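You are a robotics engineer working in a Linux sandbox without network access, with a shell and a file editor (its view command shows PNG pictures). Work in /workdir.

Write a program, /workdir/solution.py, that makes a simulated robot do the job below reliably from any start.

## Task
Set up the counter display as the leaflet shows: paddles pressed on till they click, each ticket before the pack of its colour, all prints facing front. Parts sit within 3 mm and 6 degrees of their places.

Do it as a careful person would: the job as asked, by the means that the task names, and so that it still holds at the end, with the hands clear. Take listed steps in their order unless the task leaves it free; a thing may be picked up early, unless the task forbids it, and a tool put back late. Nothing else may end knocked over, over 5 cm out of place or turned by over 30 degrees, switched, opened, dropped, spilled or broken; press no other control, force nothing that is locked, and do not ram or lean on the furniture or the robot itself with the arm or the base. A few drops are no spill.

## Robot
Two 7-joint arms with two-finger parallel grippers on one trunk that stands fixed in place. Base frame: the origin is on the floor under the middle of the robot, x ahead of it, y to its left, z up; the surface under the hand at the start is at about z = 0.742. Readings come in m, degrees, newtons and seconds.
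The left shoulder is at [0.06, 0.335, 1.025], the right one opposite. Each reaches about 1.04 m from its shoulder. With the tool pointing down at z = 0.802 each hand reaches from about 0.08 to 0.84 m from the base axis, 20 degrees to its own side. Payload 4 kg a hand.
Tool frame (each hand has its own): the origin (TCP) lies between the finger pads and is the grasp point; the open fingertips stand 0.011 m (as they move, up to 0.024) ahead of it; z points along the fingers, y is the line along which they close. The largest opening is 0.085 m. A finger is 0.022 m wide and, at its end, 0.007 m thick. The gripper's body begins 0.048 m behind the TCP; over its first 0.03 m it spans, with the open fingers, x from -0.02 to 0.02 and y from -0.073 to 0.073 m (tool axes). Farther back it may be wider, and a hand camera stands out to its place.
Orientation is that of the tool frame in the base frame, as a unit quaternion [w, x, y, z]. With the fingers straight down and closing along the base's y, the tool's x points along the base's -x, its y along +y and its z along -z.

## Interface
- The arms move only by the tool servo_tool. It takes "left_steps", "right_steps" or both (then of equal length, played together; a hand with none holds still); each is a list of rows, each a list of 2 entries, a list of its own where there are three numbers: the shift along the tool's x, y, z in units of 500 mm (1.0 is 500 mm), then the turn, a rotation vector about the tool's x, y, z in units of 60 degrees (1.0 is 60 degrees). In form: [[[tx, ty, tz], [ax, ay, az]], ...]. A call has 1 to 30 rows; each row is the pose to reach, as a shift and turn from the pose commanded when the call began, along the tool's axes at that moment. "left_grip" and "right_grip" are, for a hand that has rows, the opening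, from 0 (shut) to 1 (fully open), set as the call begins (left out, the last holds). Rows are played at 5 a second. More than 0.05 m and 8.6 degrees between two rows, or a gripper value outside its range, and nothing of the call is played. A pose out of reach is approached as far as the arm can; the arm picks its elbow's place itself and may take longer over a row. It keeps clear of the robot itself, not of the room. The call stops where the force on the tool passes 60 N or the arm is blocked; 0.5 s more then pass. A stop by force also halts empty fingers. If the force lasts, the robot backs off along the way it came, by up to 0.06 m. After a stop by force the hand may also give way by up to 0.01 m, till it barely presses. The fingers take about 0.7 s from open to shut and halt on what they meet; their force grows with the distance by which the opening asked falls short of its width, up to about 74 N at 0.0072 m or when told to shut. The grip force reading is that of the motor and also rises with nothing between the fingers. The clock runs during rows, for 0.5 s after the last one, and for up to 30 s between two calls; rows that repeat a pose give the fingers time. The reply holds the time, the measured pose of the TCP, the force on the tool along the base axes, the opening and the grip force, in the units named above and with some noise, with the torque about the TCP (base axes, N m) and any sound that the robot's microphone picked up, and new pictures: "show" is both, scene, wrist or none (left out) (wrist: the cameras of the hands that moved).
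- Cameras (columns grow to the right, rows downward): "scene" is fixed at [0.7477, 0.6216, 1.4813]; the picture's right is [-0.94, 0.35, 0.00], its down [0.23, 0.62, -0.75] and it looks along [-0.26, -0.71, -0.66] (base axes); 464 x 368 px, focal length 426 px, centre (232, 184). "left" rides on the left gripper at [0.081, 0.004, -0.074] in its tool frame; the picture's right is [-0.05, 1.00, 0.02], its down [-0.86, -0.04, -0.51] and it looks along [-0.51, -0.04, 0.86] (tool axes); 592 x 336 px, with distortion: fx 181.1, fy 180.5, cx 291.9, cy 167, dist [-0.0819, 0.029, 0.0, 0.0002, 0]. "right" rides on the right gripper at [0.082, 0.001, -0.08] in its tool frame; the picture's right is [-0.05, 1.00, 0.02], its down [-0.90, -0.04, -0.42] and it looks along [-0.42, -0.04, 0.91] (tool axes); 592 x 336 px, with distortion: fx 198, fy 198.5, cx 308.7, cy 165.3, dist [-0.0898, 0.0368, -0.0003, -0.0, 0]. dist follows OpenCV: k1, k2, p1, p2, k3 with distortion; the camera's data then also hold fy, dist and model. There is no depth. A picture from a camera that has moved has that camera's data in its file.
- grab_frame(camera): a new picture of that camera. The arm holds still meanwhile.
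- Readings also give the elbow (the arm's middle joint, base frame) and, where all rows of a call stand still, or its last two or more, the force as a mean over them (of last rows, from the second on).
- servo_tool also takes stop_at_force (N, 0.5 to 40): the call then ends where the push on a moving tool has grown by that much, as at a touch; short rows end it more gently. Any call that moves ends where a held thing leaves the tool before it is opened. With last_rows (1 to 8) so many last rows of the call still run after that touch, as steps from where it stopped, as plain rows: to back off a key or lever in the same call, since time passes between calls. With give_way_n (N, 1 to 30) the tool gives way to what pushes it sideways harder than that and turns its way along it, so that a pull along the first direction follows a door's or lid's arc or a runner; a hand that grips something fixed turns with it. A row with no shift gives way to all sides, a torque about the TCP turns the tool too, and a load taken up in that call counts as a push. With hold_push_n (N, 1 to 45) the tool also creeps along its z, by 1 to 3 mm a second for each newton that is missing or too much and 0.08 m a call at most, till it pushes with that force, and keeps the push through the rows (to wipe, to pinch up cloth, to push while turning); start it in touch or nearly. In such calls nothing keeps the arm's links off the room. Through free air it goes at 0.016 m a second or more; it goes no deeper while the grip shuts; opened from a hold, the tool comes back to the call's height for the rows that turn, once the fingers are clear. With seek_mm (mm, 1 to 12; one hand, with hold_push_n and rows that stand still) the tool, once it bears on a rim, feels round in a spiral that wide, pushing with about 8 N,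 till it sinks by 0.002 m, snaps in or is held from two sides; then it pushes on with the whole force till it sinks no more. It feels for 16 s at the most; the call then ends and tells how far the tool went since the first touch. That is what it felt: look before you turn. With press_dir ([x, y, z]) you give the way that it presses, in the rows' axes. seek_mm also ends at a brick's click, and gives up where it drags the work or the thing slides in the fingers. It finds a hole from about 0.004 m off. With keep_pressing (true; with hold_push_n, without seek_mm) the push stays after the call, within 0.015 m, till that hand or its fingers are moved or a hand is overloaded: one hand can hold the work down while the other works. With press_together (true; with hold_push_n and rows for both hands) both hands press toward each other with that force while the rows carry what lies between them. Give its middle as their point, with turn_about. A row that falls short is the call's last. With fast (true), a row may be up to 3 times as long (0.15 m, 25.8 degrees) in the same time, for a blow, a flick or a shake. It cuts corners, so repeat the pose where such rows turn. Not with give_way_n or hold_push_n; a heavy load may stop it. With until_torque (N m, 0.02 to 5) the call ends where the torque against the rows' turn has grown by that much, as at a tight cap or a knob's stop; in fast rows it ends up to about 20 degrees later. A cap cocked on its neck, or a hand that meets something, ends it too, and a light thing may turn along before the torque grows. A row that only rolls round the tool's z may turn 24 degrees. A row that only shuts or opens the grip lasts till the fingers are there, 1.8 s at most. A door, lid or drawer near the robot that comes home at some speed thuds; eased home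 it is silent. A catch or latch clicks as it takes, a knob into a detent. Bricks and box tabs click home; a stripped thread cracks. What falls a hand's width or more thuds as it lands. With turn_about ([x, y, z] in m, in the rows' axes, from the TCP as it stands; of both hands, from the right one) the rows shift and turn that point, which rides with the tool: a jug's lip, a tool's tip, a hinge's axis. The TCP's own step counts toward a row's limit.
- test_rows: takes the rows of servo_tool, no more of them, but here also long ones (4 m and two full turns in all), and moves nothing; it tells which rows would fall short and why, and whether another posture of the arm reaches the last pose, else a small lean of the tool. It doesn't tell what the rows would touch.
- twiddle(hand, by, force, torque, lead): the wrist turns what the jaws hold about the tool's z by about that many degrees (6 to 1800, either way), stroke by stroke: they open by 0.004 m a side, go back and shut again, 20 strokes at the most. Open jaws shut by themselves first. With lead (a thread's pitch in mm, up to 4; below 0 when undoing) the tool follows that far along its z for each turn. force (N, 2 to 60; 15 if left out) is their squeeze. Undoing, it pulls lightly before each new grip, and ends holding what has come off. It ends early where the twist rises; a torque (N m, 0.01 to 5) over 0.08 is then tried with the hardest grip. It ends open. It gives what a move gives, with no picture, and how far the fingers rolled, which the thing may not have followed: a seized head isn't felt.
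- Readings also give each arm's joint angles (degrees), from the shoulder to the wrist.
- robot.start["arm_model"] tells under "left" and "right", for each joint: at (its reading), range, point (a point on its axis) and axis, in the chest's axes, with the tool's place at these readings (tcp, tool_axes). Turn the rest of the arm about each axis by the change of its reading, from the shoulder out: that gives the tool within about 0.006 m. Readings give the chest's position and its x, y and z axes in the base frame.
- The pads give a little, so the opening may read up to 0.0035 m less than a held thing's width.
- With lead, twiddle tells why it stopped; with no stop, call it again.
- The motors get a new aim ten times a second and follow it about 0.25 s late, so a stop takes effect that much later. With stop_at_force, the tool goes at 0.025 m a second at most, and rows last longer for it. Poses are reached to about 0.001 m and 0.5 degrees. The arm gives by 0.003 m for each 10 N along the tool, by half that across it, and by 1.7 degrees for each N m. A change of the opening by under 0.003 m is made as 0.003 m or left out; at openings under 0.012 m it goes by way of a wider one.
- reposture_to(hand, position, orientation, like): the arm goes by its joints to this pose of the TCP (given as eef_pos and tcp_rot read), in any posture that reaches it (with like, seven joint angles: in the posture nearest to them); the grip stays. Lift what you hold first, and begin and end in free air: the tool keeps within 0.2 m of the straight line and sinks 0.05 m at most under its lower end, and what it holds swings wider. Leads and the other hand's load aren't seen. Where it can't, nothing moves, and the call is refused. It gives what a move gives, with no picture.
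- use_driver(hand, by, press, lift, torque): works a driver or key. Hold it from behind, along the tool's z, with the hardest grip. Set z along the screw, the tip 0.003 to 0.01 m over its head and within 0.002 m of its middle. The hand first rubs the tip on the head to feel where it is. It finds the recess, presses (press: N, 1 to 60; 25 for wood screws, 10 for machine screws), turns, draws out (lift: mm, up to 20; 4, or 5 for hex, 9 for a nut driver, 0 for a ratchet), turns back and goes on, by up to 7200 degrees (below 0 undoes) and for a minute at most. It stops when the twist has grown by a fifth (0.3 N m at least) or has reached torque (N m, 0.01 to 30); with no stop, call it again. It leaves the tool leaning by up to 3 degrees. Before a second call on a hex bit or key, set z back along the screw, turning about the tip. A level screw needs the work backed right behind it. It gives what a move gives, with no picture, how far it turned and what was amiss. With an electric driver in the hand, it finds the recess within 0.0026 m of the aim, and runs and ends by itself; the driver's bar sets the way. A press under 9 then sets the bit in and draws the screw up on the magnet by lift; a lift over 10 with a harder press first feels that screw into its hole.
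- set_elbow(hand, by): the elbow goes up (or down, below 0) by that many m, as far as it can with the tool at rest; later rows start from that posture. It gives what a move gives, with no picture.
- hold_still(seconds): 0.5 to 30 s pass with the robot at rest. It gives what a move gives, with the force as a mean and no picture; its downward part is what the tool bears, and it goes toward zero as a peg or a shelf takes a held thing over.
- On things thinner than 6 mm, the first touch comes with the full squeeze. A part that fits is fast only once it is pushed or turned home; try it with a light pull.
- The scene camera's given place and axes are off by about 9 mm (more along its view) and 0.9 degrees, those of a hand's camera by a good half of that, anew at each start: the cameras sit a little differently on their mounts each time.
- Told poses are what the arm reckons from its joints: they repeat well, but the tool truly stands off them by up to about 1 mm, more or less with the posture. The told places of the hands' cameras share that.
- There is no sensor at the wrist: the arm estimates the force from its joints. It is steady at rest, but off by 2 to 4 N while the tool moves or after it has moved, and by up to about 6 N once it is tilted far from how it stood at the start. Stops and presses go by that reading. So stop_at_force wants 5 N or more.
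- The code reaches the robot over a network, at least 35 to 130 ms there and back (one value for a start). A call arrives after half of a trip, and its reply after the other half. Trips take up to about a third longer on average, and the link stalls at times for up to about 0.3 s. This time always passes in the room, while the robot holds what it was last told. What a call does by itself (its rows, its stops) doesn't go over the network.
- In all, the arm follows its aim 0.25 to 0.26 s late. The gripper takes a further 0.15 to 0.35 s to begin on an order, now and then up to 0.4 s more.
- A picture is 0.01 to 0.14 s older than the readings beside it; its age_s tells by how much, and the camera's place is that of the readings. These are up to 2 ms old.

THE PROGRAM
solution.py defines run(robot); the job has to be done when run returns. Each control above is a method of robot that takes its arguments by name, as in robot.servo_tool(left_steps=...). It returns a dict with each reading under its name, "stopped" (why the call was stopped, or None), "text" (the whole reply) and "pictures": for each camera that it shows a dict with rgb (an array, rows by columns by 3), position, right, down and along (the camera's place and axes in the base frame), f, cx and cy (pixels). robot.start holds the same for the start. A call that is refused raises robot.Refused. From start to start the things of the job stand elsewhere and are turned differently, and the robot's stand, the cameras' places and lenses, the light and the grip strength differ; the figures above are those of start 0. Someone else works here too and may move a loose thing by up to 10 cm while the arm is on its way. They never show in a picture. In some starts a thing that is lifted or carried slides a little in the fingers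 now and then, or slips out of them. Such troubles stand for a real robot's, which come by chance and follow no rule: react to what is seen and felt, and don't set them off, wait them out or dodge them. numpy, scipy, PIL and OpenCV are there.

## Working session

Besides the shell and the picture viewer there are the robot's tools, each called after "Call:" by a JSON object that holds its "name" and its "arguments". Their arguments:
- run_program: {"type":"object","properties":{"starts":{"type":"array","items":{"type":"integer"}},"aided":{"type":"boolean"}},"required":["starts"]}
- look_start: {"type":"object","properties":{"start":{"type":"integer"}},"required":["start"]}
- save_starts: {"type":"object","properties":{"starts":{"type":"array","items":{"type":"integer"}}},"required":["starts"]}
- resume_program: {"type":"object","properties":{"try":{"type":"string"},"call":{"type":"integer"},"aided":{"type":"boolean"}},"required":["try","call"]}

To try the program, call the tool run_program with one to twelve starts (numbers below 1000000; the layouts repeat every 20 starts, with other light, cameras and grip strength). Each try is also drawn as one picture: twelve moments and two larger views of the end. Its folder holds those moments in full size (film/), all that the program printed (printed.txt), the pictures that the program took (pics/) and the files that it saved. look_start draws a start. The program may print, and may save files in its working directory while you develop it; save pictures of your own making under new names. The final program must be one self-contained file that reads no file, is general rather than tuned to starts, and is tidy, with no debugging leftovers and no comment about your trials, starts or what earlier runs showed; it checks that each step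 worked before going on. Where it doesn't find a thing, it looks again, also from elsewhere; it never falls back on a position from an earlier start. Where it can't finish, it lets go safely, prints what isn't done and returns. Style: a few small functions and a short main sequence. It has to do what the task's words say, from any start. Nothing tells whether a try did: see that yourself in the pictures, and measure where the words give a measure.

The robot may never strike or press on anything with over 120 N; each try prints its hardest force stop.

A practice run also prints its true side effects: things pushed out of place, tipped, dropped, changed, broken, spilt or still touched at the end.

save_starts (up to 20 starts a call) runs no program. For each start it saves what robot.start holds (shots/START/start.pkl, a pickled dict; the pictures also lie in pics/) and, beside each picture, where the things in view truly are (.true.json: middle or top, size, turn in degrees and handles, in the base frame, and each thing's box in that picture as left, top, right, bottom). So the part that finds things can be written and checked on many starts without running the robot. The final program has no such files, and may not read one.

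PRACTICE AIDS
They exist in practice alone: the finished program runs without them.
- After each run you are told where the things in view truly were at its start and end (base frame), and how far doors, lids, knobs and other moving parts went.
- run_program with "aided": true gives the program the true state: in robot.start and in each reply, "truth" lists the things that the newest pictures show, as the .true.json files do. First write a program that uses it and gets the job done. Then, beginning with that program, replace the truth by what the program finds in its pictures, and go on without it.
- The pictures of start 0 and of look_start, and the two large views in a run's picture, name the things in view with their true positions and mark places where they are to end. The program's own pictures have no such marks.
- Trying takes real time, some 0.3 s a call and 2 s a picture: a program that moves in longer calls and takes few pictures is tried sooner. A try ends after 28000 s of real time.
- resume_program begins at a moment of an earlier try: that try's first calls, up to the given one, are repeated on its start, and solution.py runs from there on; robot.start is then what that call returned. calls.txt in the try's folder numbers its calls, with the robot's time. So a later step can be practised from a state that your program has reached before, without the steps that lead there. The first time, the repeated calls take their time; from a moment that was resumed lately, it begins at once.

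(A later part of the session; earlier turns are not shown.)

```bash
cd /workdir && cat src/e_arm.py src/f_bench.py | grep -v '# DEV'
```

```text
# ---------------------------------------------------------------- the arms

UPPER_ARM, FOREARM, WRIST_TO_TCP, FULL_OPENING = 0.4208, 0.3144, 0.3095, 0.085
TRUNK_FRONT = 0.16


class Trouble(Exception):
    """A step did not work out."""


class Arm:
    def __init__(self, robot, side):
        self.robot, self.side = robot, side
        self.outward = 1 if side == "left" else -1
        self.parking = shift(0.43, 0.64 * self.outward, 1.02) @ turn("z", -90 * self.outward) @ DOWN
        self.part, self.held, self.empty_gap, self.sounds = None, None, 0, ""
        self.read(robot.start)
        model = robot.start["arm_model"][side]
        self.shoulder = np.add(robot.start["chest position"], model["point"][1])
        self.limits = np.array(model["range"])
        frame, self.signs = np.eye(4), []
        for name, axis, angle in zip("zyzyzyz", model["axis"], model["at"]):
            self.signs.append(np.sign(frame[:3, "xyz".index(name)] @ axis))
            frame = frame @ turn(name, self.signs[-1] * angle)
        self.flange = frame[:3, :3].T @ np.array(model["tool_axes"]).T
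        self.mount_error, self.grey = np.eye(4), np.full(3, 110, np.float32)
        self.mount = inv(self.tool) @ View(self, robot.start["pictures"][side]).told

    def call(self, control, **arguments):
        try:
            return self.read(getattr(self.robot, control)(**arguments))
        except self.robot.Refused as refusal:
            raise Trouble(f"a move of the {self.side} arm was refused: {refusal}") from refusal

    def read(self, reply):
        rotation = Rotation.from_quat(np.roll(reply[f"{self.side}_tcp_rot"], -1)).as_matrix()
        self.tool = pose(reply[f"{self.side}_eef_pos"], rotation)
        self.gap = float(np.clip(reply[f"{self.side}_finger_gap"], 0, FULL_OPENING))
        self.sounds += str(reply.get("heard") or "")
        self.joints = np.array(reply[f"{self.side}_joint angles"])
        self.elbow = np.array(reply[f"{self.side}_elbow"])
        return reply

    def bodies(self, tool):
        """The hand and what it holds as (shape, pose), with the tool at this pose."""
        return hand_bodies(tool, self.gap) + ([(self.part.shape, tool @ self.held)] if self.part else [])

    def links(self, elbow, tool):
        """Points along the arm."""
        joints = self.shoulder, elbow, apply(tool, (0, 0, -WRIST_TO_TCP)), apply(tool, (0, 0, -0.12))
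        return np.vstack([np.linspace(a, b, 8) for a, b in zip(joints, joints[1:])])

    def posture(self, tool):
        """The least awkward way to reach a tool pose: (awkwardness, joint angles, elbow)."""
        wrist = apply(tool, (0, 0, -WRIST_TO_TCP))
        reach, way = norm(wrist - self.shoulder), unit(wrist - self.shoulder)
        if wrist[0] < TRUNK_FRONT or not 0.26 < reach < UPPER_ARM + FOREARM - 0.006:
            return np.inf, None, None
        along = (UPPER_ARM ** 2 - FOREARM ** 2 + reach ** 2) / (2 * reach)
        up = unit((0, 0, 1) - way * way[2])
        swivel = np.arange(-30, 71, 10)
        bend = np.outer(np.cos(swivel * DEG), up) + np.outer(np.sin(swivel * DEG), self.outward * np.cross(up, way))
        elbow = self.shoulder + along * way + np.sqrt(UPPER_ARM ** 2 - along ** 2) * bend
        upper, fore = unit(elbow - self.shoulder), unit(wrist - elbow)
        hinge = unit(np.cross(upper, fore))
        upper_frame, fore_frame = (np.stack([np.cross(hinge, link), hinge, link], -1) for link in (upper, fore))
        angles = np.c_[zyz(upper_frame), np.arccos((upper * fore).sum(1)) / DEG,
                       zyz(fore_frame.transpose(0, 2, 1) @ tool[:3, :3] @ self.flange.T)] * self.signs
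        room = self.room(angles)
        cost = (np.maximum(0, 1 - room / 35) ** 2).sum(1) * 4 + ((swivel - 5) / 50) ** 2
        cost[room.min(1) < 8] = np.inf
        best = np.argmin(cost)
        stretch, cramp = max(0, reach - 0.7), max(0, 0.35 - reach * norm(way[:2]))
        return cost[best] + 30 * stretch + 15 * cramp, angles[best], elbow[best]

    def room(self, angles):
        """How far each joint is from its limits, and the shoulder and wrist from being straight."""
        return np.concatenate([np.minimum(angles - self.limits[:, 0], self.limits[:, 1] - angles),
                               abs(angles[..., [1, 5]])], -1)

    @property
    def is_bent_back(self):
        """Whether the shoulder has swung over, which leaves its first joint little room."""
        return bool(self.joints[1] < -15)

    def follow(self, poses, **options):
        """Play the poses as the rows of one call; carry on if the load slips but stays in the hand."""
        steps = [inv(self.tool) @ tool for tool in between(self.tool, poses[0])[:-1] + poses]
        rows = [[(step[:3, 3] / 0.5).tolist(), (rotvec(step) / (60 * DEG)).tolist()] for step in steps]
        reply = self.call("servo_tool", **{f"{self.side}_steps": rows}, **options)
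        stopped = reply["stopped"] or ""
        if "its limit" in stopped or "blocked" in stopped or not options and norm(reply[f"{self.side}_contact_force"]) > 25:
            raise Trouble(f"the {self.side} hand has run into something")
        if "left the tool" in stopped or self.part and self.gap < self.empty_gap:
            self.feel_for_part()
            self.follow(poses[np.argmin([norm(tool - self.tool) for tool in poses]):], **options)

    def feel_for_part(self):
        """Let the fingers settle, and tell by their opening whether the part is still between them."""
        if self.part:
            self.call("hold_still", seconds=1.5)
            if self.gap < self.empty_gap:
                self.lose_part()

    def lose_part(self):
        part, self.part = self.part, None
        part.last_seen = self.tool[:3, 3]
        raise Trouble(f"the {part.kind.name} is not in the hand")

    def is_at(self, tool, slack=1):
        distance, angle = apart(self.tool, tool)
        return distance < 0.004 * slack and angle < 2 * slack

    def move(self, target, speed=0.1, **options):
        """Go straight to a target near by, in one call."""
        distance, angle = apart(self.tool, target)
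        count = int(min(26, max(distance * 5 / speed, angle / 5))) + 1
        self.follow(between(self.tool, target, count) + [target], **options)

    def reach(self, target, speed=0.1):
        """Move to a target that has to be reached."""
        self.move(target, speed)
        if not self.is_at(target, slack=1.5):
            raise Trouble(f"the {self.side} hand was held up")

    def grip(self, opening):
        self.follow([self.tool], **{f"{self.side}_grip": float(np.clip(opening / FULL_OPENING, 0, 1))})

    def reposture(self, tool):
        quaternion = np.roll(Rotation.from_matrix(tool[:3, :3]).as_quat(), 1)
        if self.posture(tool)[1] is None:
            raise Trouble(f"the {self.side} arm cannot reach that far")
        self.call("reposture_to", hand=self.side, position=tool[:3, 3].tolist(), orientation=quaternion.tolist(),
                  like=self.posture(tool)[1].tolist())

    def look(self, other_hand=()):
        return View(self, self.robot.grab_frame(camera=self.side)["pictures"][self.side], other_hand)

    def gaze(self, point, yaw, distance, pitch=0, drop=-0.15):
        """A tool pose whose camera looks at the point along this heading, leaning if the reach asks for it."""
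        point, rotation = np.asarray(point), turn("z", yaw) @ turn("y", -pitch) @ DOWN
        tool = shift(*point - apply(rotation @ self.mount, (0, drop * distance, distance))) @ rotation
        axis = unit(np.cross(point - self.shoulder, (0, 0, 1)))
        leaning = {lean: twist(np.r_[point, axis * lean * DEG]) @ shift(*-point) @ tool for lean in range(-20, 41, 5)}
        return leaning[min(leaning, key=lambda lean: self.posture(leaning[lean])[0] + abs(lean) / 15)]

    def raised(self, tool, height):
        """The pose lifted until the hand and its load are above the height, and drawn in to stay within reach."""
        tool = shift(z=max(0, height - lowest(self.bodies(tool)))) @ tool
        wrist = apply(tool, (0, 0, -WRIST_TO_TCP)) - self.shoulder
        excess = norm(wrist[:2]) - np.sqrt(max(0.1, (UPPER_ARM + FOREARM - 0.012) ** 2 - wrist[2] ** 2))
        return shift(*-max(0, excess) * unit(wrist[:2])) @ tool


def zyz(frames):
    """Euler angles (degrees) of a stack of rotations."""
    return np.c_[np.arctan2(frames[:, 1, 2], frames[:, 0, 2]), np.arccos(np.clip(frames[:, 2, 2], -1, 1)),
                 np.arctan2(frames[:, 2, 1], -frames[:, 2, 0])] / DEG


def between(start, end, count=None, long_way=False):
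    """Evenly spaced poses after start up to end, rolling about the tool's axis the short or the long way round."""
    relative = inv(start) @ end
    swing = np.r_[0, 0, 0, unit(np.cross((0, 0, 1), relative[:3, 2])) * np.arccos(np.clip(relative[2, 2], -1, 1))]
    roll = heading(twist(-swing) @ relative)
    roll -= long_way * np.copysign(360, roll)
    way = (end - start)[:3, 3]
    count = count or int(max(norm(way) / 0.042, np.hypot(norm(swing) / DEG, roll) / 8)) + 1
    return [shift(*way * share) @ start @ twist(swing * share) @ turn("z", roll * share)
            for share in np.arange(1, count + 1) / count]


# ---------------------------------------------------------------- the counter, and moving over it

USUAL_SCALE = 0.96 * MM
CROSSING_HEIGHT, CARRYING_HEIGHT = 0.105, 0.064


@dataclass(eq=False)
class Seat:
    kind: Kind
    goal: np.ndarray            # in the base's frame
    has_clicked: bool = False

    @property
    def goals(self):
        return [self.goal, self.goal @ turn("z", 180)] if self.kind is FENCE else [self.goal]


@dataclass(eq=False)
class Part:
    kind: Kind
    shape: Shape
    side: int                   # on which side of the base it is supplied
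    place: np.ndarray = None    # None while it is held or lost
    last_seen: np.ndarray = None
    front_known: bool = False
    has_tumbled: bool = False
    seat: Seat = None
    searches: int = 0
    tried: tuple = ()           # grasps that have not brought it to its seat

    def stands_on_edge(self, place):
        return bool(self.shape.size[1] < 0.01 and place[2, 2] > 0.9)

    @cached_property
    def holder(self):
        """A slot of the kind that may hide a plate's foot."""
        return Shape([box(span(0, self.shape.size[0] / MM + 6), (-5, 5), (-1, 10))], MM, 50 * MM)


class Bench:
    """The robot, and what is known about the counter."""

    def __init__(self, robot):
        self.robot, self.arms = robot, [Arm(robot, "left"), Arm(robot, "right")]
        self.scale, self.base_shape = USUAL_SCALE, Shape(base_solids(), USUAL_SCALE)
        self.base, self.leaflet, self.parts, self.seats = None, None, [], []
        self.concern = None     # the part being worked on
        self.shoves = []        # the points toward which parts have been pushed

    @property
    def table(self):
        return self.base[2, 3] - DECK_HEIGHT * self.scale

    @property
    def floors(self):
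        """The heights at which loose parts may stand."""
        return self.table + BOARD_HEIGHT * self.scale, self.table

    def other(self, arm):
        return self.arms[arm is self.arms[0]]

    def nearest_arm(self, point):
        return min(self.arms, key=lambda arm: norm(arm.shoulder - point))

    def move_base(self, place):
        for part in self.parts:
            if part.seat:
                part.place = place @ inv(self.base) @ part.place
        self.base = place

    def open_seats(self):
        """The seats that are empty, or whose paddle has yet to click, in the leaflet's order."""
        filled = [part.seat for part in self.parts]
        return [seat for seat in self.seats if seat not in filled or seat.kind is PADDLE and not seat.has_clicked]

    def note(self, part, place):
        """Record where a part is, and in which seat if any."""
        part.place, part.seat = place, None
        if place is not None:
            part.last_seen, middle = apply(place, part.shape.middle), shift(*part.shape.middle)
            for seat in self.seats:
                for goal in seat.goals if seat.kind is part.kind else ():
                    distance, angle = apart(place @ middle, self.base @ goal @ middle)
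                    if distance < (0.0028 if part.kind.is_soft else 0.005) and angle < 6:
                        part.seat = seat

    def board(self, side):
        """Roughly the middle of the board on this side."""
        return self.base[:3, 3] + (0, 0.31 * side, 0.02)

    def bodies(self, without=None):
        """Everything known to stand on the counter, as (shape, pose)."""
        things = [(self.base_shape, self.base), (LEAFLET, self.leaflet)]
        things += [(part.shape, part.place) for part in self.parts if part is not without]
        return [thing for thing in things if thing[1] is not None]

    def is_taken(self, part, place):
        """Whether something else fills much of the room that the part would need at this pose."""
        points, (base, *others) = apply(place, part.shape.filling), self.bodies(part)
        return overlaps(points, [base], -MM) or overlaps(points, others)

    def elbow_room(self, arm, tool):
        """How well the arm at this pose keeps clear of the other arm."""
        other, elbow = self.other(arm), arm.posture(tool)[2]
        links = arm.links(arm.elbow if elbow is None else elbow, tool)
        gaps = norm(links[:, None] - other.links(other.elbow, other.tool), axis=2)
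        return min(gaps.min() - 0.11, clearance(arm.bodies(tool), other.bodies(other.tool), 0.03))

    def is_clear(self, arm, tool, margin):
        return clearance(arm.bodies(tool), self.bodies(), margin) >= margin

    def safe_height(self, arm):
        """The least height at which to cross the counter: low with a load, high while a part may stand anywhere."""
        if self.base is None:
            return 0.97
        held = [arm.part for arm in self.arms]
        if not self.parts or any(part.place is None and part not in held for part in self.parts):
            return self.base[2, 3] + CROSSING_HEIGHT + 0.1
        return self.base[2, 3] + (CARRYING_HEIGHT if arm.part and not arm.part.kind.is_soft else CROSSING_HEIGHT)

    def route(self, arm, target):
        """Three legs of poses to the target (up, across, down), or None."""
        if arm.posture(target)[1] is None:
            return None
        room = min(0.015, self.elbow_room(arm, arm.tool) - 0.003)
        away = unit((arm.tool - self.other(arm).tool)[:2, 3])
        for height, aside in itertools.product(self.safe_height(arm) + np.r_[0, 0.012, 0.035:0.22:0.035], (0, 0.1)):
            start, end = arm.raised(arm.tool, height), arm.raised(target, height)
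            via = arm.raised(shift(*aside * away) @ start, height)
            across = min((between(via, end, None, way) for way in (False, True)), key=lambda way: wrist_jump(arm, way))
            up, across, down = between(arm.tool, start), between(start, via) * bool(aside) + across, between(end, target)
            if (all(self.elbow_room(arm, tool) >= room for tool in down + up + across)
                    and all(self.is_clear(arm, tool, 0.018) for tool in across)):
                return up, across, down
        return None

    def can_reach(self, arm, tool):
        return self.elbow_room(arm, tool) >= 0.03 and self.is_clear(arm, tool, 0.03) and bool(self.route(arm, tool))

    def swing(self, arm, target):
        """Take the hand by its joints, into an easy posture, to high above the target."""
        high = self.base[2, 3] + 0.24 if self.base is not None else 1.0
        arm.move(arm.raised(arm.tool, high), 0.15)
        arm.reposture(arm.raised(target, high))

    def travel(self, arm, target, make_way=True):
        """Take the hand to the target over everything in between; an idle other hand makes way if need be."""
        if arm.is_bent_back and not arm.part:
            self.swing(arm, arm.parking)
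        if arm.is_at(target):
            return
        legs, other = self.route(arm, target), self.other(arm)
        if legs is None and make_way and not other.part:
            self.travel(other, other.parking, make_way=False)
            legs = self.route(arm, target)
        if legs is None:
            raise Trouble(f"the {arm.side} hand has no free way")
        up, across, _ = legs
        if not arm.is_at(up[-1]):
            arm.move(up[-1])
        for done in range(0, len(across), 20):
            if not arm.is_at(across[-1]) and arm.is_at((up[-1:] + across)[done], slack=3):
                arm.follow(across[done:done + 20])
        if not arm.is_at(across[-1], slack=3) or arm.room(arm.joints)[:7].min() < 7:
            for tool in [arm.parking] * arm.is_bent_back + [target]:
                self.swing(arm, tool)
            arm.move(across[-1], 0.15)
        arm.reach(target)

    def open_hand(self, arm, opening=FULL_OPENING):
        """Set the opening of an empty hand, clear above everything."""
        if abs(arm.gap - opening) > MM:
            self.travel(arm, arm.raised(arm.tool, self.safe_height(arm)))
            arm.grip(opening)

    def park(self, arm):
        """Take the empty hand out of the way, to its own side."""
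        self.travel(arm, arm.parking)
        self.open_hand(arm)


def wrist_jump(arm, poses):
    """The largest change of the last joint between poses on a way; it is large where the way passes its stop."""
    angles = [arm.joints] + [arm.posture(tool)[1] for tool in poses[::-3][::-1]]
    return abs(np.diff([joints[6] for joints in angles if joints is not None])).max(initial=0) + len(poses)
```

```bash
cd /workdir && cat src/g_survey.py src/g_tumbled.py src/h_setup.py | grep -v '# DEV'
```

```text
# ---------------------------------------------------------------- finding the parts

STANDING, LYING = (2, 2, 0.3, 2, 0.3, 3), (3, 3, 3, 5, 5, 5)    # how free a fit is, in mm and degrees
MOST_SEARCHES = 30


def resting(shape, rotation):
    """The pose of the shape turned so, centred on the origin and resting on z = 0."""
    return shift(*-apply(rotation, shape.middle)[:2], -apply(rotation, shape.corners)[:, 2].min()) @ rotation


def likeness(views, part, place, blockers):
    """Whether the part's colour shows at this pose, or the bright top edge of a clear part; from 0 to 1."""
    def shades(points):
        return np.concatenate([view.shades(points, part.kind.colour, blockers) for view in views])

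    if part.kind.colour in HUES:
        like = shades(apply(place, part.shape.filling)) / 0.35
    else:
        points, outward = top_outline(part.shape, place)
        outward = np.pad(outward, ((0, 0), (0, 1))) * MM
        like = np.clip((shades(points - 1.9 * outward) - shades(points + 3 * outward)) / 0.1, 0, 1) / 0.8
    return min(1, np.nansum(like) / (np.isfinite(like).sum() + 3))


def stands_out(bench, views, part, place):
    """How well the part's silhouette at this pose matches a patch of its colour that no like part accounts for."""
    alike = [(other.shape, other.place) for other in bench.parts
             if other is not part and other.place is not None and other.kind.colour == part.kind.colour]
    steps, both, either = np.linspace(-0.55, 0.55, 25) * norm(part.shape.size), 0, 40
    for view in views:
        points = apply(place, part.shape.middle) + box(steps, steps, [0]) @ view.camera[:3, :3].T
        beyond = 3 * points - 2 * view.eye
        inside = hidden([(part.shape, place)], view.eye, beyond)
        shades = view.shades(points, part.kind.colour, blockers_of(bench, part, place))
        shades[hidden(alike, view.eye, beyond)] = np.nan
        both, either = both + np.nansum(shades * inside), either + np.nansum(np.maximum(shades, 0.7 * inside))
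    return both / either


def print_evidence(views, part, place, blockers):
    """How much better the part's prints at this pose explain the views than plain faces do."""
    low, high = part.shape.solids[0][[0, -1]]
    x, z = (shares.ravel() for shares in np.meshgrid(np.linspace(0.05, 0.95, 19), np.linspace(0.05, 0.95, 19)))
    total, most = 0, 1e-6
    for side in (-1, 1) if part.kind.prints else ():
        points = apply(place, low + (high - low) * np.c_[x, np.full_like(x, side > 0), z])
        printed = sum(level * (face == side) * (abs(x - 0.5) < width / 2) * (bottom < z) * (z < top)
                      for face, width, bottom, top, level in part.kind.prints)
        most = max(most, printed @ printed)
        for view in views:
            facing = unit(view.eye - points.mean(0)) @ place[:3, 1] * side
            colours = view.values(view.rgb, points, blockers) / view.arm.grey
            if facing > 0.2 and np.isfinite(colours).mean() > 0.2:
                pale = colours.min(1) / (colours.max(1) + 1e-6)
                plain = min(np.nanpercentile(pale, 20), 0.6)
                total += (facing - 0.2) * np.nansum(printed * (2 * np.clip((pale - plain) / (0.9 - plain), 0, 1) - printed))
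    return total / most


def face_up(bench, part, place, views):
    """Record the part at this pose, turned round or over if its prints say so."""
    poses = [place @ turned for turned in part.shape.turns if part.has_tumbled or turned[2, 2] > 0.9]
    evidence = np.array([print_evidence(views, part, turned, bench.bodies(part)) for turned in poses])
    best = evidence.argmax() if evidence.max() > evidence[0] + (0.25 if part.front_known or part.seat else 0) else 0
    bench.note(part, poses[best])
    part.front_known = not part.kind.prints or (evidence > evidence[best] - 0.2).sum() == 1


def standing_candidates(bench, part, views, middle, radius):
    """Poses at which the views may show such a part as it is supplied, the likeliest first."""
    shape, reach = part.shape, radius + norm(part.shape.size) / 2
    layers = Layers(views, part.kind.colour, middle - reach, middle + reach, 1.5 * MM)
    yaws = np.arange(0, 360 if part.kind in (DIVIDER, PADDLE) else 180, min(10, 0.3 / norm(shape.size[:2])))
    rolls = (0, 90, -90) if part.kind is PADDLE else (0,)
    scored = [entry for roll in rolls for floor in bench.floors
              for entry in scan(layers, shape, resting(shape, turn("y", roll)), floor, yaws, 1)]
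    return distinct([entry for entry in scored if entry[0] > 0.35], 50)


def blockers_of(bench, part, place):
    return bench.bodies(part) + [(part.holder, place)] * part.stands_on_edge(place)


def confirm(bench, part, views, place, spread=STANDING):
    """The fitted pose of a resting part near this one, and how well the views bear it out."""
    blockers = blockers_of(bench, part, place)
    place, support = refine(views, part.shape, place, spread, (4, 3, 2, 1.5), blockers)
    return place, 0 if bench.is_taken(part, place) else support * likeness(views, part, place, blockers)


def best_fit(bench, part, views, places, spread, odds=itertools.repeat(1)):
    """The best fit to any of these poses, each with its odds: (pose, score)."""
    fits = [(None, 0, 0)]
    for place, chance in zip(places, odds):
        place, score = confirm(bench, part, views, place, spread)
        if score > 0 and lowest([(part.shape, place)]) > bench.table - 0.005:
            score *= agreement(views, part, place, blockers_of(bench, part, place))
            patch = stands_out(bench, views, part, place) if part.kind.colour in HUES else 0.4
            fits.append((place, np.sqrt(2 * score * max(0, patch)), chance))
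    return max(fits, key=lambda entry: entry[1] * entry[2])[:2]


def find_standing(bench, part, views, places):
    """The part at one of the likeliest of these poses that are still free; in doubt, on a board."""
    free = (place for place in places if not bench.is_taken(part, place))
    places = [shift(z=floor - lowest([(part.shape, place)])) @ place
              for place in itertools.islice(free, 2) for floor in (*bench.floors, bench.base[2, 3])]
    return best_fit(bench, part, views, places, STANDING, itertools.cycle((1, 0.88, 0.88)))


def find_lying(bench, part, views, places):
    """The part near one of these poses, whichever way up fits best; in doubt, upright."""
    place, score = best_fit(bench, part, views, places, LYING)
    places = [place @ turned for turned in part.shape.turns if score]
    return best_fit(bench, part, views, places, LYING, [1 + 0.05 * place[2, 2] for place in places])


def identify(bench, views, middle, parts):
    """Look for these parts in views round a point, the largest first."""
    standing = {}
    for part in sorted(parts, key=lambda part: -norm(part.shape.size)):
        if part.kind not in standing:
            standing[part.kind] = standing_candidates(bench, part, views, middle, 0.22)
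        place, score = find_standing(bench, part, views, standing[part.kind])
        has_moved = part.last_seen is not None
        if has_moved or score < 0.75:
            lying = find_lying(bench, part, views, tumbled_candidates(bench, part, views, middle) + [place] * bool(score))
            if lying[1] > 1.15 * score:
                place, score = lying
        part.searches += 1
        if score > max(0.38, 0.5 - 0.015 * part.searches):
            part.has_tumbled, part.front_known = has_moved and not part.stands_on_edge(place), False
            face_up(bench, part, place, views)


def look_round(bench, arm, middle):
    """Views of a region from five sides."""
    bench.park(bench.other(arm))
    bench.open_hand(arm)
    views = []
    for yaw in range(0, 281, 70):
        tool = arm.gaze(middle, yaw * arm.outward, 0.31, 15)
        if bench.can_reach(arm, tool):
            bench.travel(arm, tool)
            views.append(arm.look())
    return views


def inspect(bench, part):
    """Look at a part's faces from low down until it is clear which is its front."""
    middle = apply(part.place, part.shape.middle)
    arm, views = bench.nearest_arm(middle), []
    bench.park(bench.other(arm))
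    bench.open_hand(arm)
    for yaw in heading(part.place) + np.array([90, -90, 55, -55, 125, -125]):
        tool = arm.raised(arm.gaze(middle, yaw, 0.24, 15, 0.1), bench.base[2, 3] + CROSSING_HEIGHT)
        if not part.front_known and bench.can_reach(arm, tool):
            bench.travel(arm, tool)
            views.append(arm.look())
            face_up(bench, part, part.place, views)


def survey(bench, point):
    """Look round a point: check what should be there, and seek what is missing."""
    middle, half_seen = np.r_[point[:2], bench.table + 0.03], {}
    views = look_round(bench, bench.nearest_arm(middle), middle)
    if views and norm(middle - bench.base[:3, 3]) < 0.3:
        follow_base(bench, views, bench.bodies()[1:])
    for part in bench.parts:
        if part.place is not None and norm(part.last_seen - middle) < 0.2 and not (part.seat and part.seat.has_clicked):
            place, score = confirm(bench, part, views, part.place)
            if part.seat and score > 0.2:
                place = half_seen[part] = part.place
            bench.note(part, place if score > 0.35 else None)
    identify(bench, views, middle, [part for part in bench.parts if part.place is None])
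    for part, place in half_seen.items():
        if part.place is None:
            bench.note(part, place)


def search(bench, part):
    """Look for a lost part all over the counter, first near where it was last seen."""
    start = bench.board(part.side) if part.last_seen is None else part.last_seen
    points = [bench.board(side) + (ahead, 0, 0) for side in (-1.2, -0.4, 0.4, 1.2) for ahead in (-0.12, 0.08)]
    for point in [start] + sorted(points, key=lambda point: norm(point - start)):
        if part.searches < MOST_SEARCHES:
            survey(bench, point)
        if part.place is not None:
            return
    raise Trouble(f"the {part.kind.name} was not found")


# ---------------------------------------------------------------- finding parts that have fallen

DIRECTIONS = 16


class Sketch:
    """The straight edges of a view beside which a colour shows, for rating very many poses quickly."""

    def __init__(self, view, colour):
        lens = view.lens
        matrix = np.array([[lens["f"], 0, lens["cx"]], [0, lens.get("fy", lens["f"]), lens["cy"]], [0, 0, 1]])
        image = cv2.undistort(np.dstack([view.rgb, view.colour_map(colour)]), matrix, np.array(lens["dist"], float))
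        self.eye, self.projection, self.shade = view.eye, matrix @ inv(view.camera)[:3], image[..., 3]
        finder = cv2.createLineSegmentDetector(cv2.LSD_REFINE_STD, 1.0)
        found = [finder.detect(np.uint8(image[..., channel]))[0] for channel in (0, 2)]
        lines = np.vstack([lines for lines in found if lines is not None] + [np.zeros((0, 1, 4))]).reshape(-1, 2, 2)
        beside = lookup(cv2.dilate(self.shade, np.ones((5, 5)))[None], 0, lines.mean(1)) > 0.5
        self.lines = lines[beside & (norm(lines[:, 1] - lines[:, 0], axis=1) > 5)]
        blank = np.ones((DIRECTIONS, *self.shade.shape), np.uint8)
        for (a, b), side in itertools.product(self.lines, (-1, 0, 1)):
            cv2.line(blank[(direction(b - a) + side) % DIRECTIONS], np.int32(a + 0.5), np.int32(b + 0.5), 0)
        self.nearness = np.array([1 / (1 + cv2.distanceTransform(one, cv2.DIST_L2, 3).clip(0, 99) ** 2 / 5) for one in blank])

    def pixels(self, points):
        projected = apply(self.projection, points)
        return projected[..., :2] / np.maximum(projected[..., 2:], 0.01)

    def follows(self, ends):
        """How well lines in the room follow the sketch's, and their lengths in pixels."""
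        a, b = np.moveaxis(self.pixels(ends), -2, 0)
        layer = direction(b - a)
        return sum(lookup(self.nearness, layer, a + (b - a) * k / 8) for k in (1, 3, 5, 7)) / 4, norm(b - a, axis=-1)

    def rates(self, shape, places):
        """How well the shape matches the sketch at each of a stack of poses."""
        def placed(points):
            return np.tensordot(places[:, :3, :3], points, (2, 1)).transpose(0, 2, 1) + places[:, None, :3, 3]

        ends, faces = shape.long_edges
        eyes = np.einsum("nij,ni->nj", places[:, :3, :3], self.eye - places[:, :3, 3])
        shows = (np.tensordot(eyes, faces, (1, 2)) > (faces * ends[:, :1]).sum(2)).any(2)
        good, length = self.follows(placed(ends.reshape(-1, 3)).reshape(len(places), -1, 2, 3))
        weight = shows * np.sqrt(length)
        coloured = lookup(self.shade[None], 0, self.pixels(placed(shape.filling[:12]))) > 0.4
        return (good * weight).sum(1) / (weight.sum(1) + 1) * (0.5 + coloured.mean(1))


def direction(steps):
    return np.int32(np.arctan2(steps[..., 1], steps[..., 0]) / np.pi * DIRECTIONS + DIRECTIONS) % DIRECTIONS


def lookup(layers, layer, pixels):
    column, row = (np.clip(pixels[..., k] + 0.5, 0, layers.shape[2 - k] - 1).astype(int) for k in (0, 1))
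    return layers[layer, row, column]


def lines_in_room(sketches, middle, table, shortest):
    """The sketches' lines, each raised to the heights at which the other sketches bear it out best."""
    heights = np.array(list(itertools.product(table + np.arange(0, 0.17, 0.004), repeat=2)))[..., None]
    found = []
    for sketch in sketches:
        for line in sketch.lines:
            rays = np.c_[line, (1, 1)] @ inv(sketch.projection[:, :3]).T
            ends = sketch.eye + rays * (heights - sketch.eye[2]) / np.minimum(rays[:, 2:], -1e-3)
            length = norm(ends[:, 1] - ends[:, 0], axis=1)
            ends = ends[(length > shortest) & (norm(ends.mean(1) - middle, axis=1) < 0.28)]
            if len(ends) and length[0] > 0.6 * shortest:
                score = sum(other.follows(ends)[0] for other in sketches if other is not sketch) + np.zeros(len(ends))
                found.append((score.max() * length[0] ** 0.2, ends[score.argmax()]))
    return [ends for _, ends in sorted(found, key=first, reverse=True)]


def along(ends):
    """A pose at a line's first end whose x runs along it."""
    x = unit(ends[1] - ends[0])
    y = unit(np.cross(x, (0.36, 0.48, 0.8)))
    return pose(ends[0], np.column_stack([x, y, np.cross(x, y)]))


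def tumbled_candidates(bench, part, views, middle):
    """Poses, turned any way, at which the views may show such a part, the likeliest first."""
    shape, bodies, sketches = part.shape, bench.bodies(part), [Sketch(view, part.kind.colour) for view in views]
    lines = lines_in_room(sketches, middle, bench.table, 0.22 * shape.size.max())
    lines = [ends for ends in lines if not overlaps(np.linspace(*ends, 8), bodies, 2.5 * MM, 0.7)][:60]
    rolls = np.array([turn("x", roll) for roll in range(0, 360, 12)])
    edges = [(norm(ends[1] - ends[0]), rolls @ inv(along(ends[::way]))) for ends in shape.long_edges[0] for way in (1, -1)]
    scored = []
    for ends in lines:
        places = np.concatenate([along(ends[::way]) @ rolled for way in (1, -1) for length, rolled in edges
                                 if length > min(0.8 * norm(ends[1] - ends[0]), 0.9 * shape.size.max())])
        places = places[(places[:, 2, :3] @ shape.corners.T).min(1) + places[:, 2, 3] > bench.table - 0.007]
        if len(places):
            scores = sum(sketch.rates(shape, places) for sketch in sketches)
            scored += [(scores[k], places[k] @ shift(*shape.middle)) for k in np.argsort(-scores)[:12]]
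    polished = [polish(sketches, shape, place @ shift(*-shape.middle)) for place in distinct(scored, 60)]
    return distinct([entry for entry in polished if not overlaps(apply(entry[1], shape.filling), bodies)], 12, 0.004, 8)


def polish(sketches, shape, place):
    """The best-rated pose that a shrinking random search finds near this one: (score, pose)."""
    chance = np.random.default_rng(0)
    for size in (4, 3, 2, 1.5, 1):
        steps = chance.normal(0, size * MM, (100, 6)) * (np.arange(100) > 0)[:, None]
        moves = np.tile(np.eye(4), (100, 1, 1))
        moves[:, :3, :3] = Rotation.from_rotvec(steps[:, 3:] * 2 / np.sqrt(shape.size @ shape.size - shape.size ** 2)).as_matrix()
        moves[:, :3, 3] = steps[:, :3] + shape.middle
        places = place @ moves @ shift(*-shape.middle)
        scores = sum(sketch.rates(shape, places) for sketch in sketches)
        place = places[scores.argmax()]
    return scores.max(), place


# ---------------------------------------------------------------- getting to know the place

def find_base(bench):
    """The base's rough pose, from the first pictures or else from further ones."""
    counter = np.array([0.55, 0, 0.75])

    def views():
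        for arm in bench.arms:
            yield View(arm, bench.robot.start["pictures"][arm.side])
        for x, arm in itertools.product((0.55, 0.4, 0.7), bench.arms):
            bench.park(bench.other(arm))
            bench.travel(arm, arm.gaze((x, 0.12 * arm.outward, counter[2]), 0, 0.38))
            yield arm.look()

    for view in views():
        place, support = spot_base(view, bench.base_shape, counter, 0.35, range(-190, 11, 4))
        if support > 0.66:
            return shift(*place[:3, 3]) @ turn("z", heading(place))
    raise Trouble("the display base was not found")


def base_views(bench, arm):
    """Pictures of the base from several sides, each with the pose at which it shows the base."""
    bench.park(bench.other(arm))
    middle, seen = bench.base[:3, 3], []
    ahead = np.arctan2(*(middle - arm.shoulder)[1::-1]) / DEG
    for yaw, distance, pitch, aside in ((15, 0.27, 28, 0), (60, 0.21, -12, 0.07), (130, 0.17, 0, 0),
                                        (195, 0.21, 0, -0.07), (275, 0.24, 8, 0)):
        bench.travel(arm, arm.gaze(middle + (0, aside, 0), ahead + arm.outward * yaw, distance, pitch))
        view = arm.look()
        place, support = spot_base(view, bench.base_shape, middle, 0.06, heading(bench.base) + np.arange(-3, 4, 3))
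        if support > 0.55:
            seen.append((view, place))
    if len(seen) < 3:
        raise Trouble(f"the {arm.side} camera does not show the base clearly")
    return seen


def calibrate(bench, seen, far_views):
    """Solve for how the cameras truly sit, the base's pose and the kit's scale."""
    views = [view for view, _ in seen] + far_views
    shown = np.array([inv(view.camera) @ place for view, place in seen])
    spread = np.r_[[0.03] * 3, 1e-4, 1e-4, 0.05, [0.004, 0.004, 0.01, 0.012, 0.012, 0.012] * 2, 0.04]

    def relatives(x, slack):
        mounts = [twist(x[6:]), twist(x[12:])]
        sized = bench.base @ twist(x) @ np.diag([1 + x[18]] * 3 + [1])
        return np.array([inv(shift(*off) @ view.told @ mounts[bench.arms.index(view.arm)]) @ sized
                         for view, off in zip(views, slack.reshape(-1, 3))])

    def misfit(x):
        error = relatives(x * spread, np.zeros(3 * len(seen))) / (1 + x[18] * spread[18]) - shown
        return np.r_[(error[:, :3] * (100, 100, 100, 1000)).ravel(), x]

    rough = least_squares(misfit, np.zeros(19), loss="soft_l1").x * spread
    fine, support = fit([(view, bench.base_shape, ()) for view in views], lambda x: relatives(rough + x[:19], x[19:]),
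                        np.r_[spread, [0.0008] * 3 * len(views)], (4, 4, 3, 3, 2, 2, 1.5))
    if support < 0.55:
        raise Trouble("the pictures of the base do not agree")
    x = rough + fine[:19]
    bench.base, bench.scale = bench.base @ twist(x), bench.scale * (1 + x[18])
    teeth = apply(bench.base, bench.scale * box(range(-96, 97, SLOT_PITCH), (-53.7, 63.1), [15.4]))
    for arm, error in zip(bench.arms, (x[6:], x[12:])):
        arm.mount_error = twist(error)
        colours = np.vstack([view.values(view.rgb, teeth) for view, _ in seen if view.arm is arm])
        arm.grey = np.float32(np.nanmedian(colours, 0) / TOOTH_COLOUR)


def find_leaflet(bench, views):
    middle = bench.base[:3, 3] + (0.25, 0, 0)
    layers = Layers(views, "white", middle - 0.55, middle + 0.55, 4 * MM)
    place, = distinct(scan(layers, LEAFLET, np.eye(4), bench.table, range(-136, -43, 2), 1), 1)
    return refine(views, LEAFLET, place, (10, 10, 2, 1, 0.2, 3), (6, 5, 4, 3, 2))


def read_order(bench, arm, views):
    """The packs' colours from left to right, as the leaflet's view from above shows them."""
    panel = box(np.arange(*PLAN_PANEL[0]), [0], np.arange(*PLAN_PANEL[1])) * MM
    target = bench.base[:3, 3] + (0.3, -0.06, 0.1)
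    for yaw in (0, -15, 15, -30):
        bench.travel(arm, arm.gaze(target, yaw, 0.33, 35))
        views = views + [arm.look()]
        place, support = find_leaflet(bench, views)
        if support > 0.55:
            bench.leaflet, points = place, apply(place @ LEAFLET_FACE, panel)
            spots = {colour: panel[views[-1].shades(points, colour) > 0.5, 0] for colour in PACKS}
            if min(map(len, spots.values())) > 30:
                return sorted(PACKS, key=lambda colour: np.median(spots[colour]))
            target = points.mean(0) + (0, 0, 0.06)
    raise Trouble("the leaflet could not be read")


def seats(order, scale):
    """Every part's seat, in the order of the leaflet's steps."""
    borders, rows = lanes(order)
    places = ([(DIVIDER, x, DIVIDER_Y, 90) for x in borders[::-1]]
              + [(PADDLE, x, stud_y - 16, 0) for _, x, stud_y in rows[::-1]]
              + [(FENCE, 0, FENCE_Y, 0)]
              + [(pack(colour), x, PACK_FRONT_Y + PACKS[colour][1] / 2, 0) for colour, x, _ in rows]
              + [(ticket(colour), x, TICKET_Y, 0) for colour, x, _ in rows]
              + [(SIGN, 0, SIGN_Y, 0)])
    return [Seat(kind, shift(x * scale, y * scale) @ turn("z", yaw)) for kind, x, y, yaw in places]


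def get_ready(bench):
    """Look over the counter, read the leaflet and find the parts."""
    bench.base = find_base(bench)
    seen, surveys = [], {}
    for arm in bench.arms:
        seen += base_views(bench, arm)
        surveys[arm.outward] = look_round(bench, arm, bench.board(arm.outward))
    calibrate(bench, seen, surveys[1] + surveys[-1])
    order = read_order(bench, bench.arms[1], [seen[0][0], surveys[1][0], surveys[-1][0]])
    bench.base_shape, bench.seats = Shape(base_solids(order), bench.scale), seats(order, bench.scale)
    shapes = {seat.kind: Shape(seat.kind.solids, bench.scale) for seat in bench.seats}
    bench.parts = [Part(seat.kind, shapes[seat.kind], -1 if seat.kind.prints else 1) for seat in bench.seats]
    for side, views in surveys.items():
        identify(bench, views, bench.board(side), [part for part in bench.parts if part.side == side])
```

```bash
cd /workdir && cat src/i_plan.py src/j_watch.py | grep -v '# DEV'
```

```text
# ---------------------------------------------------------------- choosing grasps

STAND_OFF, WELL_BACK = shift(z=-0.055), shift(z=-0.13)
HAND_OVER_COST = 5

Style = namedtuple("Style", "axis point tilt flip")


@dataclass(eq=False)
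class Grasp:
    cost: float
    hold: np.ndarray        # the tool's pose in the part's frame
    width: float
    lever: np.ndarray       # from the pads to the part's centre of mass
    style: Style            # the same for grasps that differ only in depth
    arm: Arm = None
    openings: tuple = ()    # one for each place at which it has been tried

    def __lt__(self, other):
        return self.cost < other.cost

    def plus(self, cost, **changes):
        return replace(self, cost=self.cost + cost, **changes)

    @property
    def wide(self):
        return min(self.width + 0.02, FULL_OPENING)


def pad_patch(shape, hold, width):
    """The points of a pad that lie on the part, one for each 2 square mm."""
    pad = box(np.arange(-10, 11, 2), [0], fingertip(width) / MM - np.arange(0.5, 37)) * MM
    return min((apply(hold, pad[shape.distance(apply(hold @ shift(y=y), pad)) < 0]) for y in span(0, width - MM)), key=len)


@lru_cache(None)
def all_grasps(kind, shape):
    """The ways to hold a part, the firmest first."""
    grasps, alone = [], [(shape, np.eye(4))]
    for (axis, point, width), tilt, depth in itertools.product(
            kind.grips, range(-180, 180, 15), (15, 10, 5, 1.5, -1.5, -5)):
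        spot, width = np.multiply(point, shape.scale), width * shape.scale
        closing = {"x": turn("z", 90), "y": np.eye(4), "z": turn("x", 90)}[axis]
        hold = shift(*spot) @ closing @ turn("y", tilt) @ DOWN @ shift(z=depth * MM - fingertip(width))
        patch = pad_patch(shape, hold, width) if width < FULL_OPENING - 0.005 else ()
        if len(patch) > 10 and clearance(hand_bodies(hold, width + 0.004)[:1], alone, MM) >= MM:
            lever = shape.filling.mean(0) - patch.mean(0)
            cost = max(0, 250 / len(patch) - 1) * (1 + 2 * kind.is_soft) + norm(lever) / 0.05 + 2 * (axis != "y")
            grasps += [Grasp(cost, hold @ turn("z", flip), width, lever, Style(axis, point, tilt, flip))
                       for flip in (0, 180) if clearance([(CAMERA_HOUSING, hold @ turn("z", flip))], alone, 0.005) >= 0.005]
    return sorted(grasps)


def sag(part, place, grasp):
    """The cost of a light grip that the part's own weight would swivel at this pose."""
    return part.kind.is_soft * (place[2, :3] @ np.cross(grasp.lever, grasp.hold[:3, 1]) / 0.01) ** 2


def leaning(bench, part, place, grasp):
    lean = np.arccos(np.clip(-place[2, :3] @ grasp.hold[:3, 2], -1, 1)) / DEG
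    repeats = sum(old.arm is grasp.arm and norm(old.hold - grasp.hold) < 0.6 for old in part.tried)
    return grasp.plus((lean / 30) ** 2 + sag(part, place, grasp) + 0.5 * repeats ** 3 if lean < 80 else np.inf)


def reaching(bench, part, place, grasp):
    tool = place @ grasp.hold
    stations = tool, tool @ STAND_OFF, shift(z=part.kind.guide * MM + 0.03) @ tool
    across = max(0, -apply(tool, (0, 0, -0.1))[1] * grasp.arm.outward - 0.22) / 0.05
    return grasp.plus(sum(grasp.arm.posture(station)[0] for station in stations) / 3 + across ** 2)


def fitting(bench, part, place, grasp):
    """The grasp with the opening that best suits the room there is at this place."""
    tool, bodies, options = place @ grasp.hold, bench.bodies(part), [grasp.plus(np.inf)]
    floor = min(lowest([(part.shape, place)]), bench.floors[0] + HOLDER_HEIGHT * bench.scale)
    if lowest(hand_bodies(tool, grasp.width)) > floor - 0.3 * MM:
        for spare in (0.002, 0.004, 0.006, 0.009, 0.013, 0.02):
            opening = min(grasp.width + spare, FULL_OPENING)
            hand = hand_bodies(tool, opening) + hand_bodies(tool @ STAND_OFF, opening) + hand_bodies(tool, grasp.width)
            room = clearance(hand, bodies, 0.012)
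            if room < -0.3 * MM:
                break
            cost = 0.008 / max(room, 0.5 * MM) + 0.012 / (opening - grasp.width) - 1.25 + 10 * (spare < 0.005)
            options.append(grasp.plus(cost, openings=(*grasp.openings, opening)))
    return min(options)


def rerank(grasps, rate):
    """Grasps that come cheapest first, rated further only as far as needed, again cheapest first."""
    rated = []
    for grasp in grasps:
        while rated and not grasp < rated[0]:
            yield heapq.heappop(rated)
        grasp = rate(grasp)
        if grasp.cost < np.inf:
            heapq.heappush(rated, grasp)
    yield from sorted(rated)


def grasps_at(bench, part, arm, places, count):
    """The best few styles of grasp that this arm has for the part at all of these places."""
    grasps, best = (replace(grasp, arm=arm) for grasp in all_grasps(part.kind, part.shape)), {}
    for rate, place in itertools.product((leaning, reaching, fitting), places):
        grasps = rerank(grasps, partial(rate, bench, part, place))
    for grasp in grasps:
        best.setdefault(grasp.style, grasp)
        if len(best) == count:
            break
    return list(best.values())


def can_share(one, two):
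    """Whether two hands can hold the part at once, each coming and going freely."""
    if norm(apply(one.hold, (0, 0, -0.12)) - apply(two.hold, (0, 0, -0.12))) < 0.16:
        return False
    hands = [hand_bodies(grasp.hold, grasp.width) + hand_bodies(grasp.hold, grasp.wide)
             + hand_bodies(grasp.hold @ shift(z=-0.025), grasp.wide) for grasp in (one, two)]
    return clearance(*hands, 0.005) >= 0.005


def relay(bench, part, goal, limit):
    """The cheapest chain of grasps, hand to hand, that takes the part to the goal: (cost, grasps)."""
    takes, puts = ([grasp for arm in bench.arms for grasp in grasps_at(bench, part, arm, [place], 30)]
                   for place in (part.place, goal))
    pairs = [(take.cost + put.cost + HAND_OVER_COST * (1 + 1.5 * (take.arm is put.arm)), take, put)
             for take in takes for put in puts]
    middles = sorted({grasp.style: grasp for grasp in all_grasps(part.kind, part.shape)[::-1]
                      if grasp.style.tilt % 45 == 0}.values())
    shares = lru_cache(None)(can_share)
    for cost, take, put in sorted(pair for pair in pairs if pair[0] < limit):
        if take.arm is not put.arm and shares(take, put):
            return cost, [take, put]
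        for middle in middles if take.arm is put.arm else ():
            if shares(take, middle) and shares(middle, put):
                return cost, [take, replace(middle, arm=bench.other(take.arm)), put]
    return np.inf, []


def plan(bench, parts, seat):
    """The easiest way to get one of the parts to the seat: (part, grasps, goal in the base's frame), or None.

    A part that has fallen over or lies on the base is taken sooner.
    """
    least, best = np.inf, None
    urgency = {part: 7 * (part.place[2, 2] < 0.9) + 15 * (clearance([(part.shape, part.place)], bench.bodies()[:1]) < 0.02)
               for part in parts}
    for part, goal, arm in itertools.product(parts, seat.goals, bench.arms):
        for grasp in grasps_at(bench, part, arm, [part.place, bench.base @ goal], 1):
            if grasp.cost - urgency[part] < least:
                least, best = grasp.cost - urgency[part], (part, [grasp], goal)
    for part, goal in itertools.product(parts, seat.goals):
        if least + urgency[part] > 1.5 * HAND_OVER_COST:
            cost, grasps = relay(bench, part, bench.base @ goal, least + urgency[part])
            if grasps:
                least, best = cost - urgency[part], (part, grasps, goal)
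    return best


def meeting_place(bench, part, grasps):
    """A pose of the part at which both arms can hold it, low down and well back from the counter's edge."""
    options = []
    for rotation, aside in zip(Rotation.random(8000, random_state=0).as_matrix(), itertools.cycle((-0.2, 0, 0.2, 0.28))):
        ways = [rotation @ grasp.hold[:3, 2] for grasp in grasps]
        inward = sum(-way[1] * grasp.arm.outward for way, grasp in zip(ways, grasps))
        if inward > 0 and max(way[2] for way in ways) < 0.2:
            place = pose(bench.base[:3, 3] + (0.03, aside, 0), rotation) @ shift(*-part.shape.middle)
            bodies = [(part.shape, place)] + [body for g in grasps for body in hand_bodies(place @ g.hold, g.wide)]
            place = shift(z=bench.base[2, 3] + CARRYING_HEIGHT - lowest(bodies)) @ place
            strain = sum(g.arm.posture(place @ g.hold @ back)[0] for g in grasps for back in (np.eye(4), WELL_BACK))
            swivel, middle = sum(sag(part, place, grasp) for grasp in grasps), apply(place, part.shape.middle)
            cost = strain / 2 + swivel - 3 * inward + 20 * middle[2] + 4 * norm(middle - part.last_seen) + (aside == 0)
            options += [(cost + 20 * rise, shift(z=rise) @ place) for rise in (0, 0.03, 0.07, 0.12, 0.18) if cost < np.inf]
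    for _, place in sorted(options, key=first):
        hands = [body for grasp in grasps for back in (np.eye(4), WELL_BACK)
                 for body in hand_bodies(place @ grasp.hold @ back, grasp.wide)]
        if clearance(hands + [(part.shape, place)], bench.bodies(part), 0.02) >= 0.02:
            return place
    raise Trouble(f"the hands find no place to pass the {part.kind.name}")


def take_watch(bench, arm, place):
    """Bring the other hand's camera to where it sees the face of the held part at this pose."""
    watcher, shape, options = bench.other(arm), arm.part.shape, []
    points = apply(place, shape.points[shape.points[:, 2] < 0.06][::3])
    blockers = bench.bodies() + hand_bodies(arm.tool, arm.gap)
    for yaw, pitch, distance in itertools.product(range(0, 360, 15), (20, 40), (0.24, 0.29, 0.35)):
        tool = watcher.gaze(points.mean(0), yaw, distance, pitch, 0.1)
        awkward, eye = watcher.posture(tool)[0], (tool @ watcher.mount)[:3, 3]
        if awkward < np.inf:
            aslant = 1 - abs(unit(eye - points.mean(0)) @ place[:3, 1])
            away = max(0, (points[0, 1] - eye[1]) * watcher.outward)
            options.append((awkward + 5 * (hidden(blockers, eye, points).mean() + aslant) + 12 * distance + 10 * away, tool))
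    for _, tool in sorted(options, key=first):
        if bench.can_reach(watcher, tool):
            return bench.travel(watcher, tool)
    raise Trouble("the other hand finds no place to watch from")


# ---------------------------------------------------------------- watching the work

def misfit(shape, a, b):
    """How far apart the shape's corners are at two poses."""
    return norm(apply(a, shape.corners) - apply(b, shape.corners), axis=1).max()


def follow_base(bench, views, blockers):
    """Take note if the views show that the base has been moved."""
    place, support = refine(views, bench.base_shape, bench.base, (3, 3, 0.01, 0.01, 0.01, 1), (5, 4, 3, 2), blockers)
    if support < 0.5:
        found, _ = spot_base(views[-1], bench.base_shape, bench.base[:3, 3], 0.12, heading(place) + np.arange(-40, 41, 4))
        found = shift(*found[:2, 3], place[2, 3]) @ turn("z", heading(found))
        found, better = refine(views, bench.base_shape, found, (3, 3, 0.01, 0.01, 0.01, 1), (5, 4, 3, 2), blockers)
        place = found if better > max(0.5, support + 0.1) else bench.base
    if misfit(bench.base_shape, place, bench.base) > 0.0025:
        bench.move_base(place)


def register(bench, view, blockers):
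    """Shift a view by the small error that the base shows it to have."""
    middle = shift(*view.tool[:3, 3])

    def offset(x):
        return middle @ twist(x) @ inv(middle)

    x, support = fit([(view, bench.base_shape, blockers)], lambda x: [inv(offset(x) @ view.camera) @ bench.base],
                     [0.001] * 3 + [0.002] * 3, (4, 3, 2, 1.5))
    view.told, view.tool = offset(x) @ view.told, offset(x) @ view.tool


def look_with_both(bench, arm):
    other = bench.other(arm)
    return [arm.look(hand_bodies(other.tool, other.gap)), other.look(hand_bodies(arm.tool, arm.gap))]


def look_at_base(bench, arm, part, place):
    """Views from this hand and the other, made to agree on the base; the part is thought to be at the place."""
    views, blockers = look_with_both(bench, arm), bench.bodies(part)[1:] + [(part.shape, place)]
    follow_base(bench, views, blockers)
    for view in views:
        register(bench, view, blockers)
    return views


def agreement(views, part, place, blockers):
    """How well the views bear out the part's outline and colour at this pose; short edges count nearly as long ones."""
    shape, total, weights = part.shape, 0, 0.1
    for view in views:
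        relative = inv(view.camera) @ place
        index = view.edges(shape, relative, blockers)
        _, _, offset, strength, length = view.match(shape, relative, index, 1.5)
        good = (abs(offset) < 1) * np.minimum(strength / 25, 1)
        if part.kind.colour in HUES:
            inside = (shape.points - 2 * MM * (shape.one + shape.two))[index]
            good *= np.clip(0.2 + 1.6 * np.nan_to_num(view.shades(apply(place, inside), part.kind.colour)), 0, 1)
        way = abs(shape.tangents[index]).argmax(1)
        weight = length / (np.bincount(way, length, 3)[way] + 15) ** 0.75
        total, weights = total + weight @ good, weights + weight.sum()
    return total / weights


def fit_held(bench, arm, views, slip, freedom=1):
    """Fit the held part from a guess of its slip (along the tool's x and z, about its y): (score, hold, pose)."""
    part, blockers, tool, across = arm.part, bench.bodies(), views[0].tool, abs(arm.held[1, :3]) > 0.7
    swivels = across | [False, False, part.kind is SIGN and across[0]]
    sliding = np.r_[np.where(across, 0.01, 4), np.where(swivels, 6, 0.01)] * freedom
    start = tool @ shift(slip[0], 0, slip[1]) @ turn("y", slip[2]) @ arm.held
    slid, _ = refine(views, part.shape, start, sliding, (5, 4, 3, 2), blockers, inv(arm.held)[:3, 3])
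    place, _ = refine(views, part.shape, slid, [0.6] * 6, (3, 2, 1.5), blockers)
    doubt = (0.06 * (misfit(part.shape, slid, tool @ arm.held) > 0.003) + apart(slid, tool @ arm.held)[1] / 900
             + 0.3 * overlaps(apply(place, part.shape.filling), blockers, 0, 0.1))
    return agreement(views, part, place, blockers) - doubt, inv(tool) @ slid, place


def locate_held(bench, arm, views):
    """Where the views, this hand's first, show the held part, which may have slid or turned between the pads."""
    part, fits = arm.part, [fit_held(bench, arm, views, (0, 0, 0), 0.05)]
    small = np.unique([slip * size for slip in np.diag((0.005, 0.005, 7)) for size in range(-3, 4)], axis=0)
    large = itertools.product((-0.01, 0, 0.01), (-0.005, 0.005, 0.015, 0.025), range(-84, 85, 12))
    for slips in (small, large):
        fits += [fit_held(bench, arm, views, slip) for slip in slips]
        score, held, place = max(fits, key=first)
        if score > 0.33:
            break
    arm.held = held
    if part.kind.is_soft and likeness(views, part, place, bench.bodies()) < 0.35:
        arm.lose_part()
    return place


def locate_over_base(bench, arm):
    return locate_held(bench, arm, look_at_base(bench, arm, arm.part, arm.tool @ arm.held))
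```

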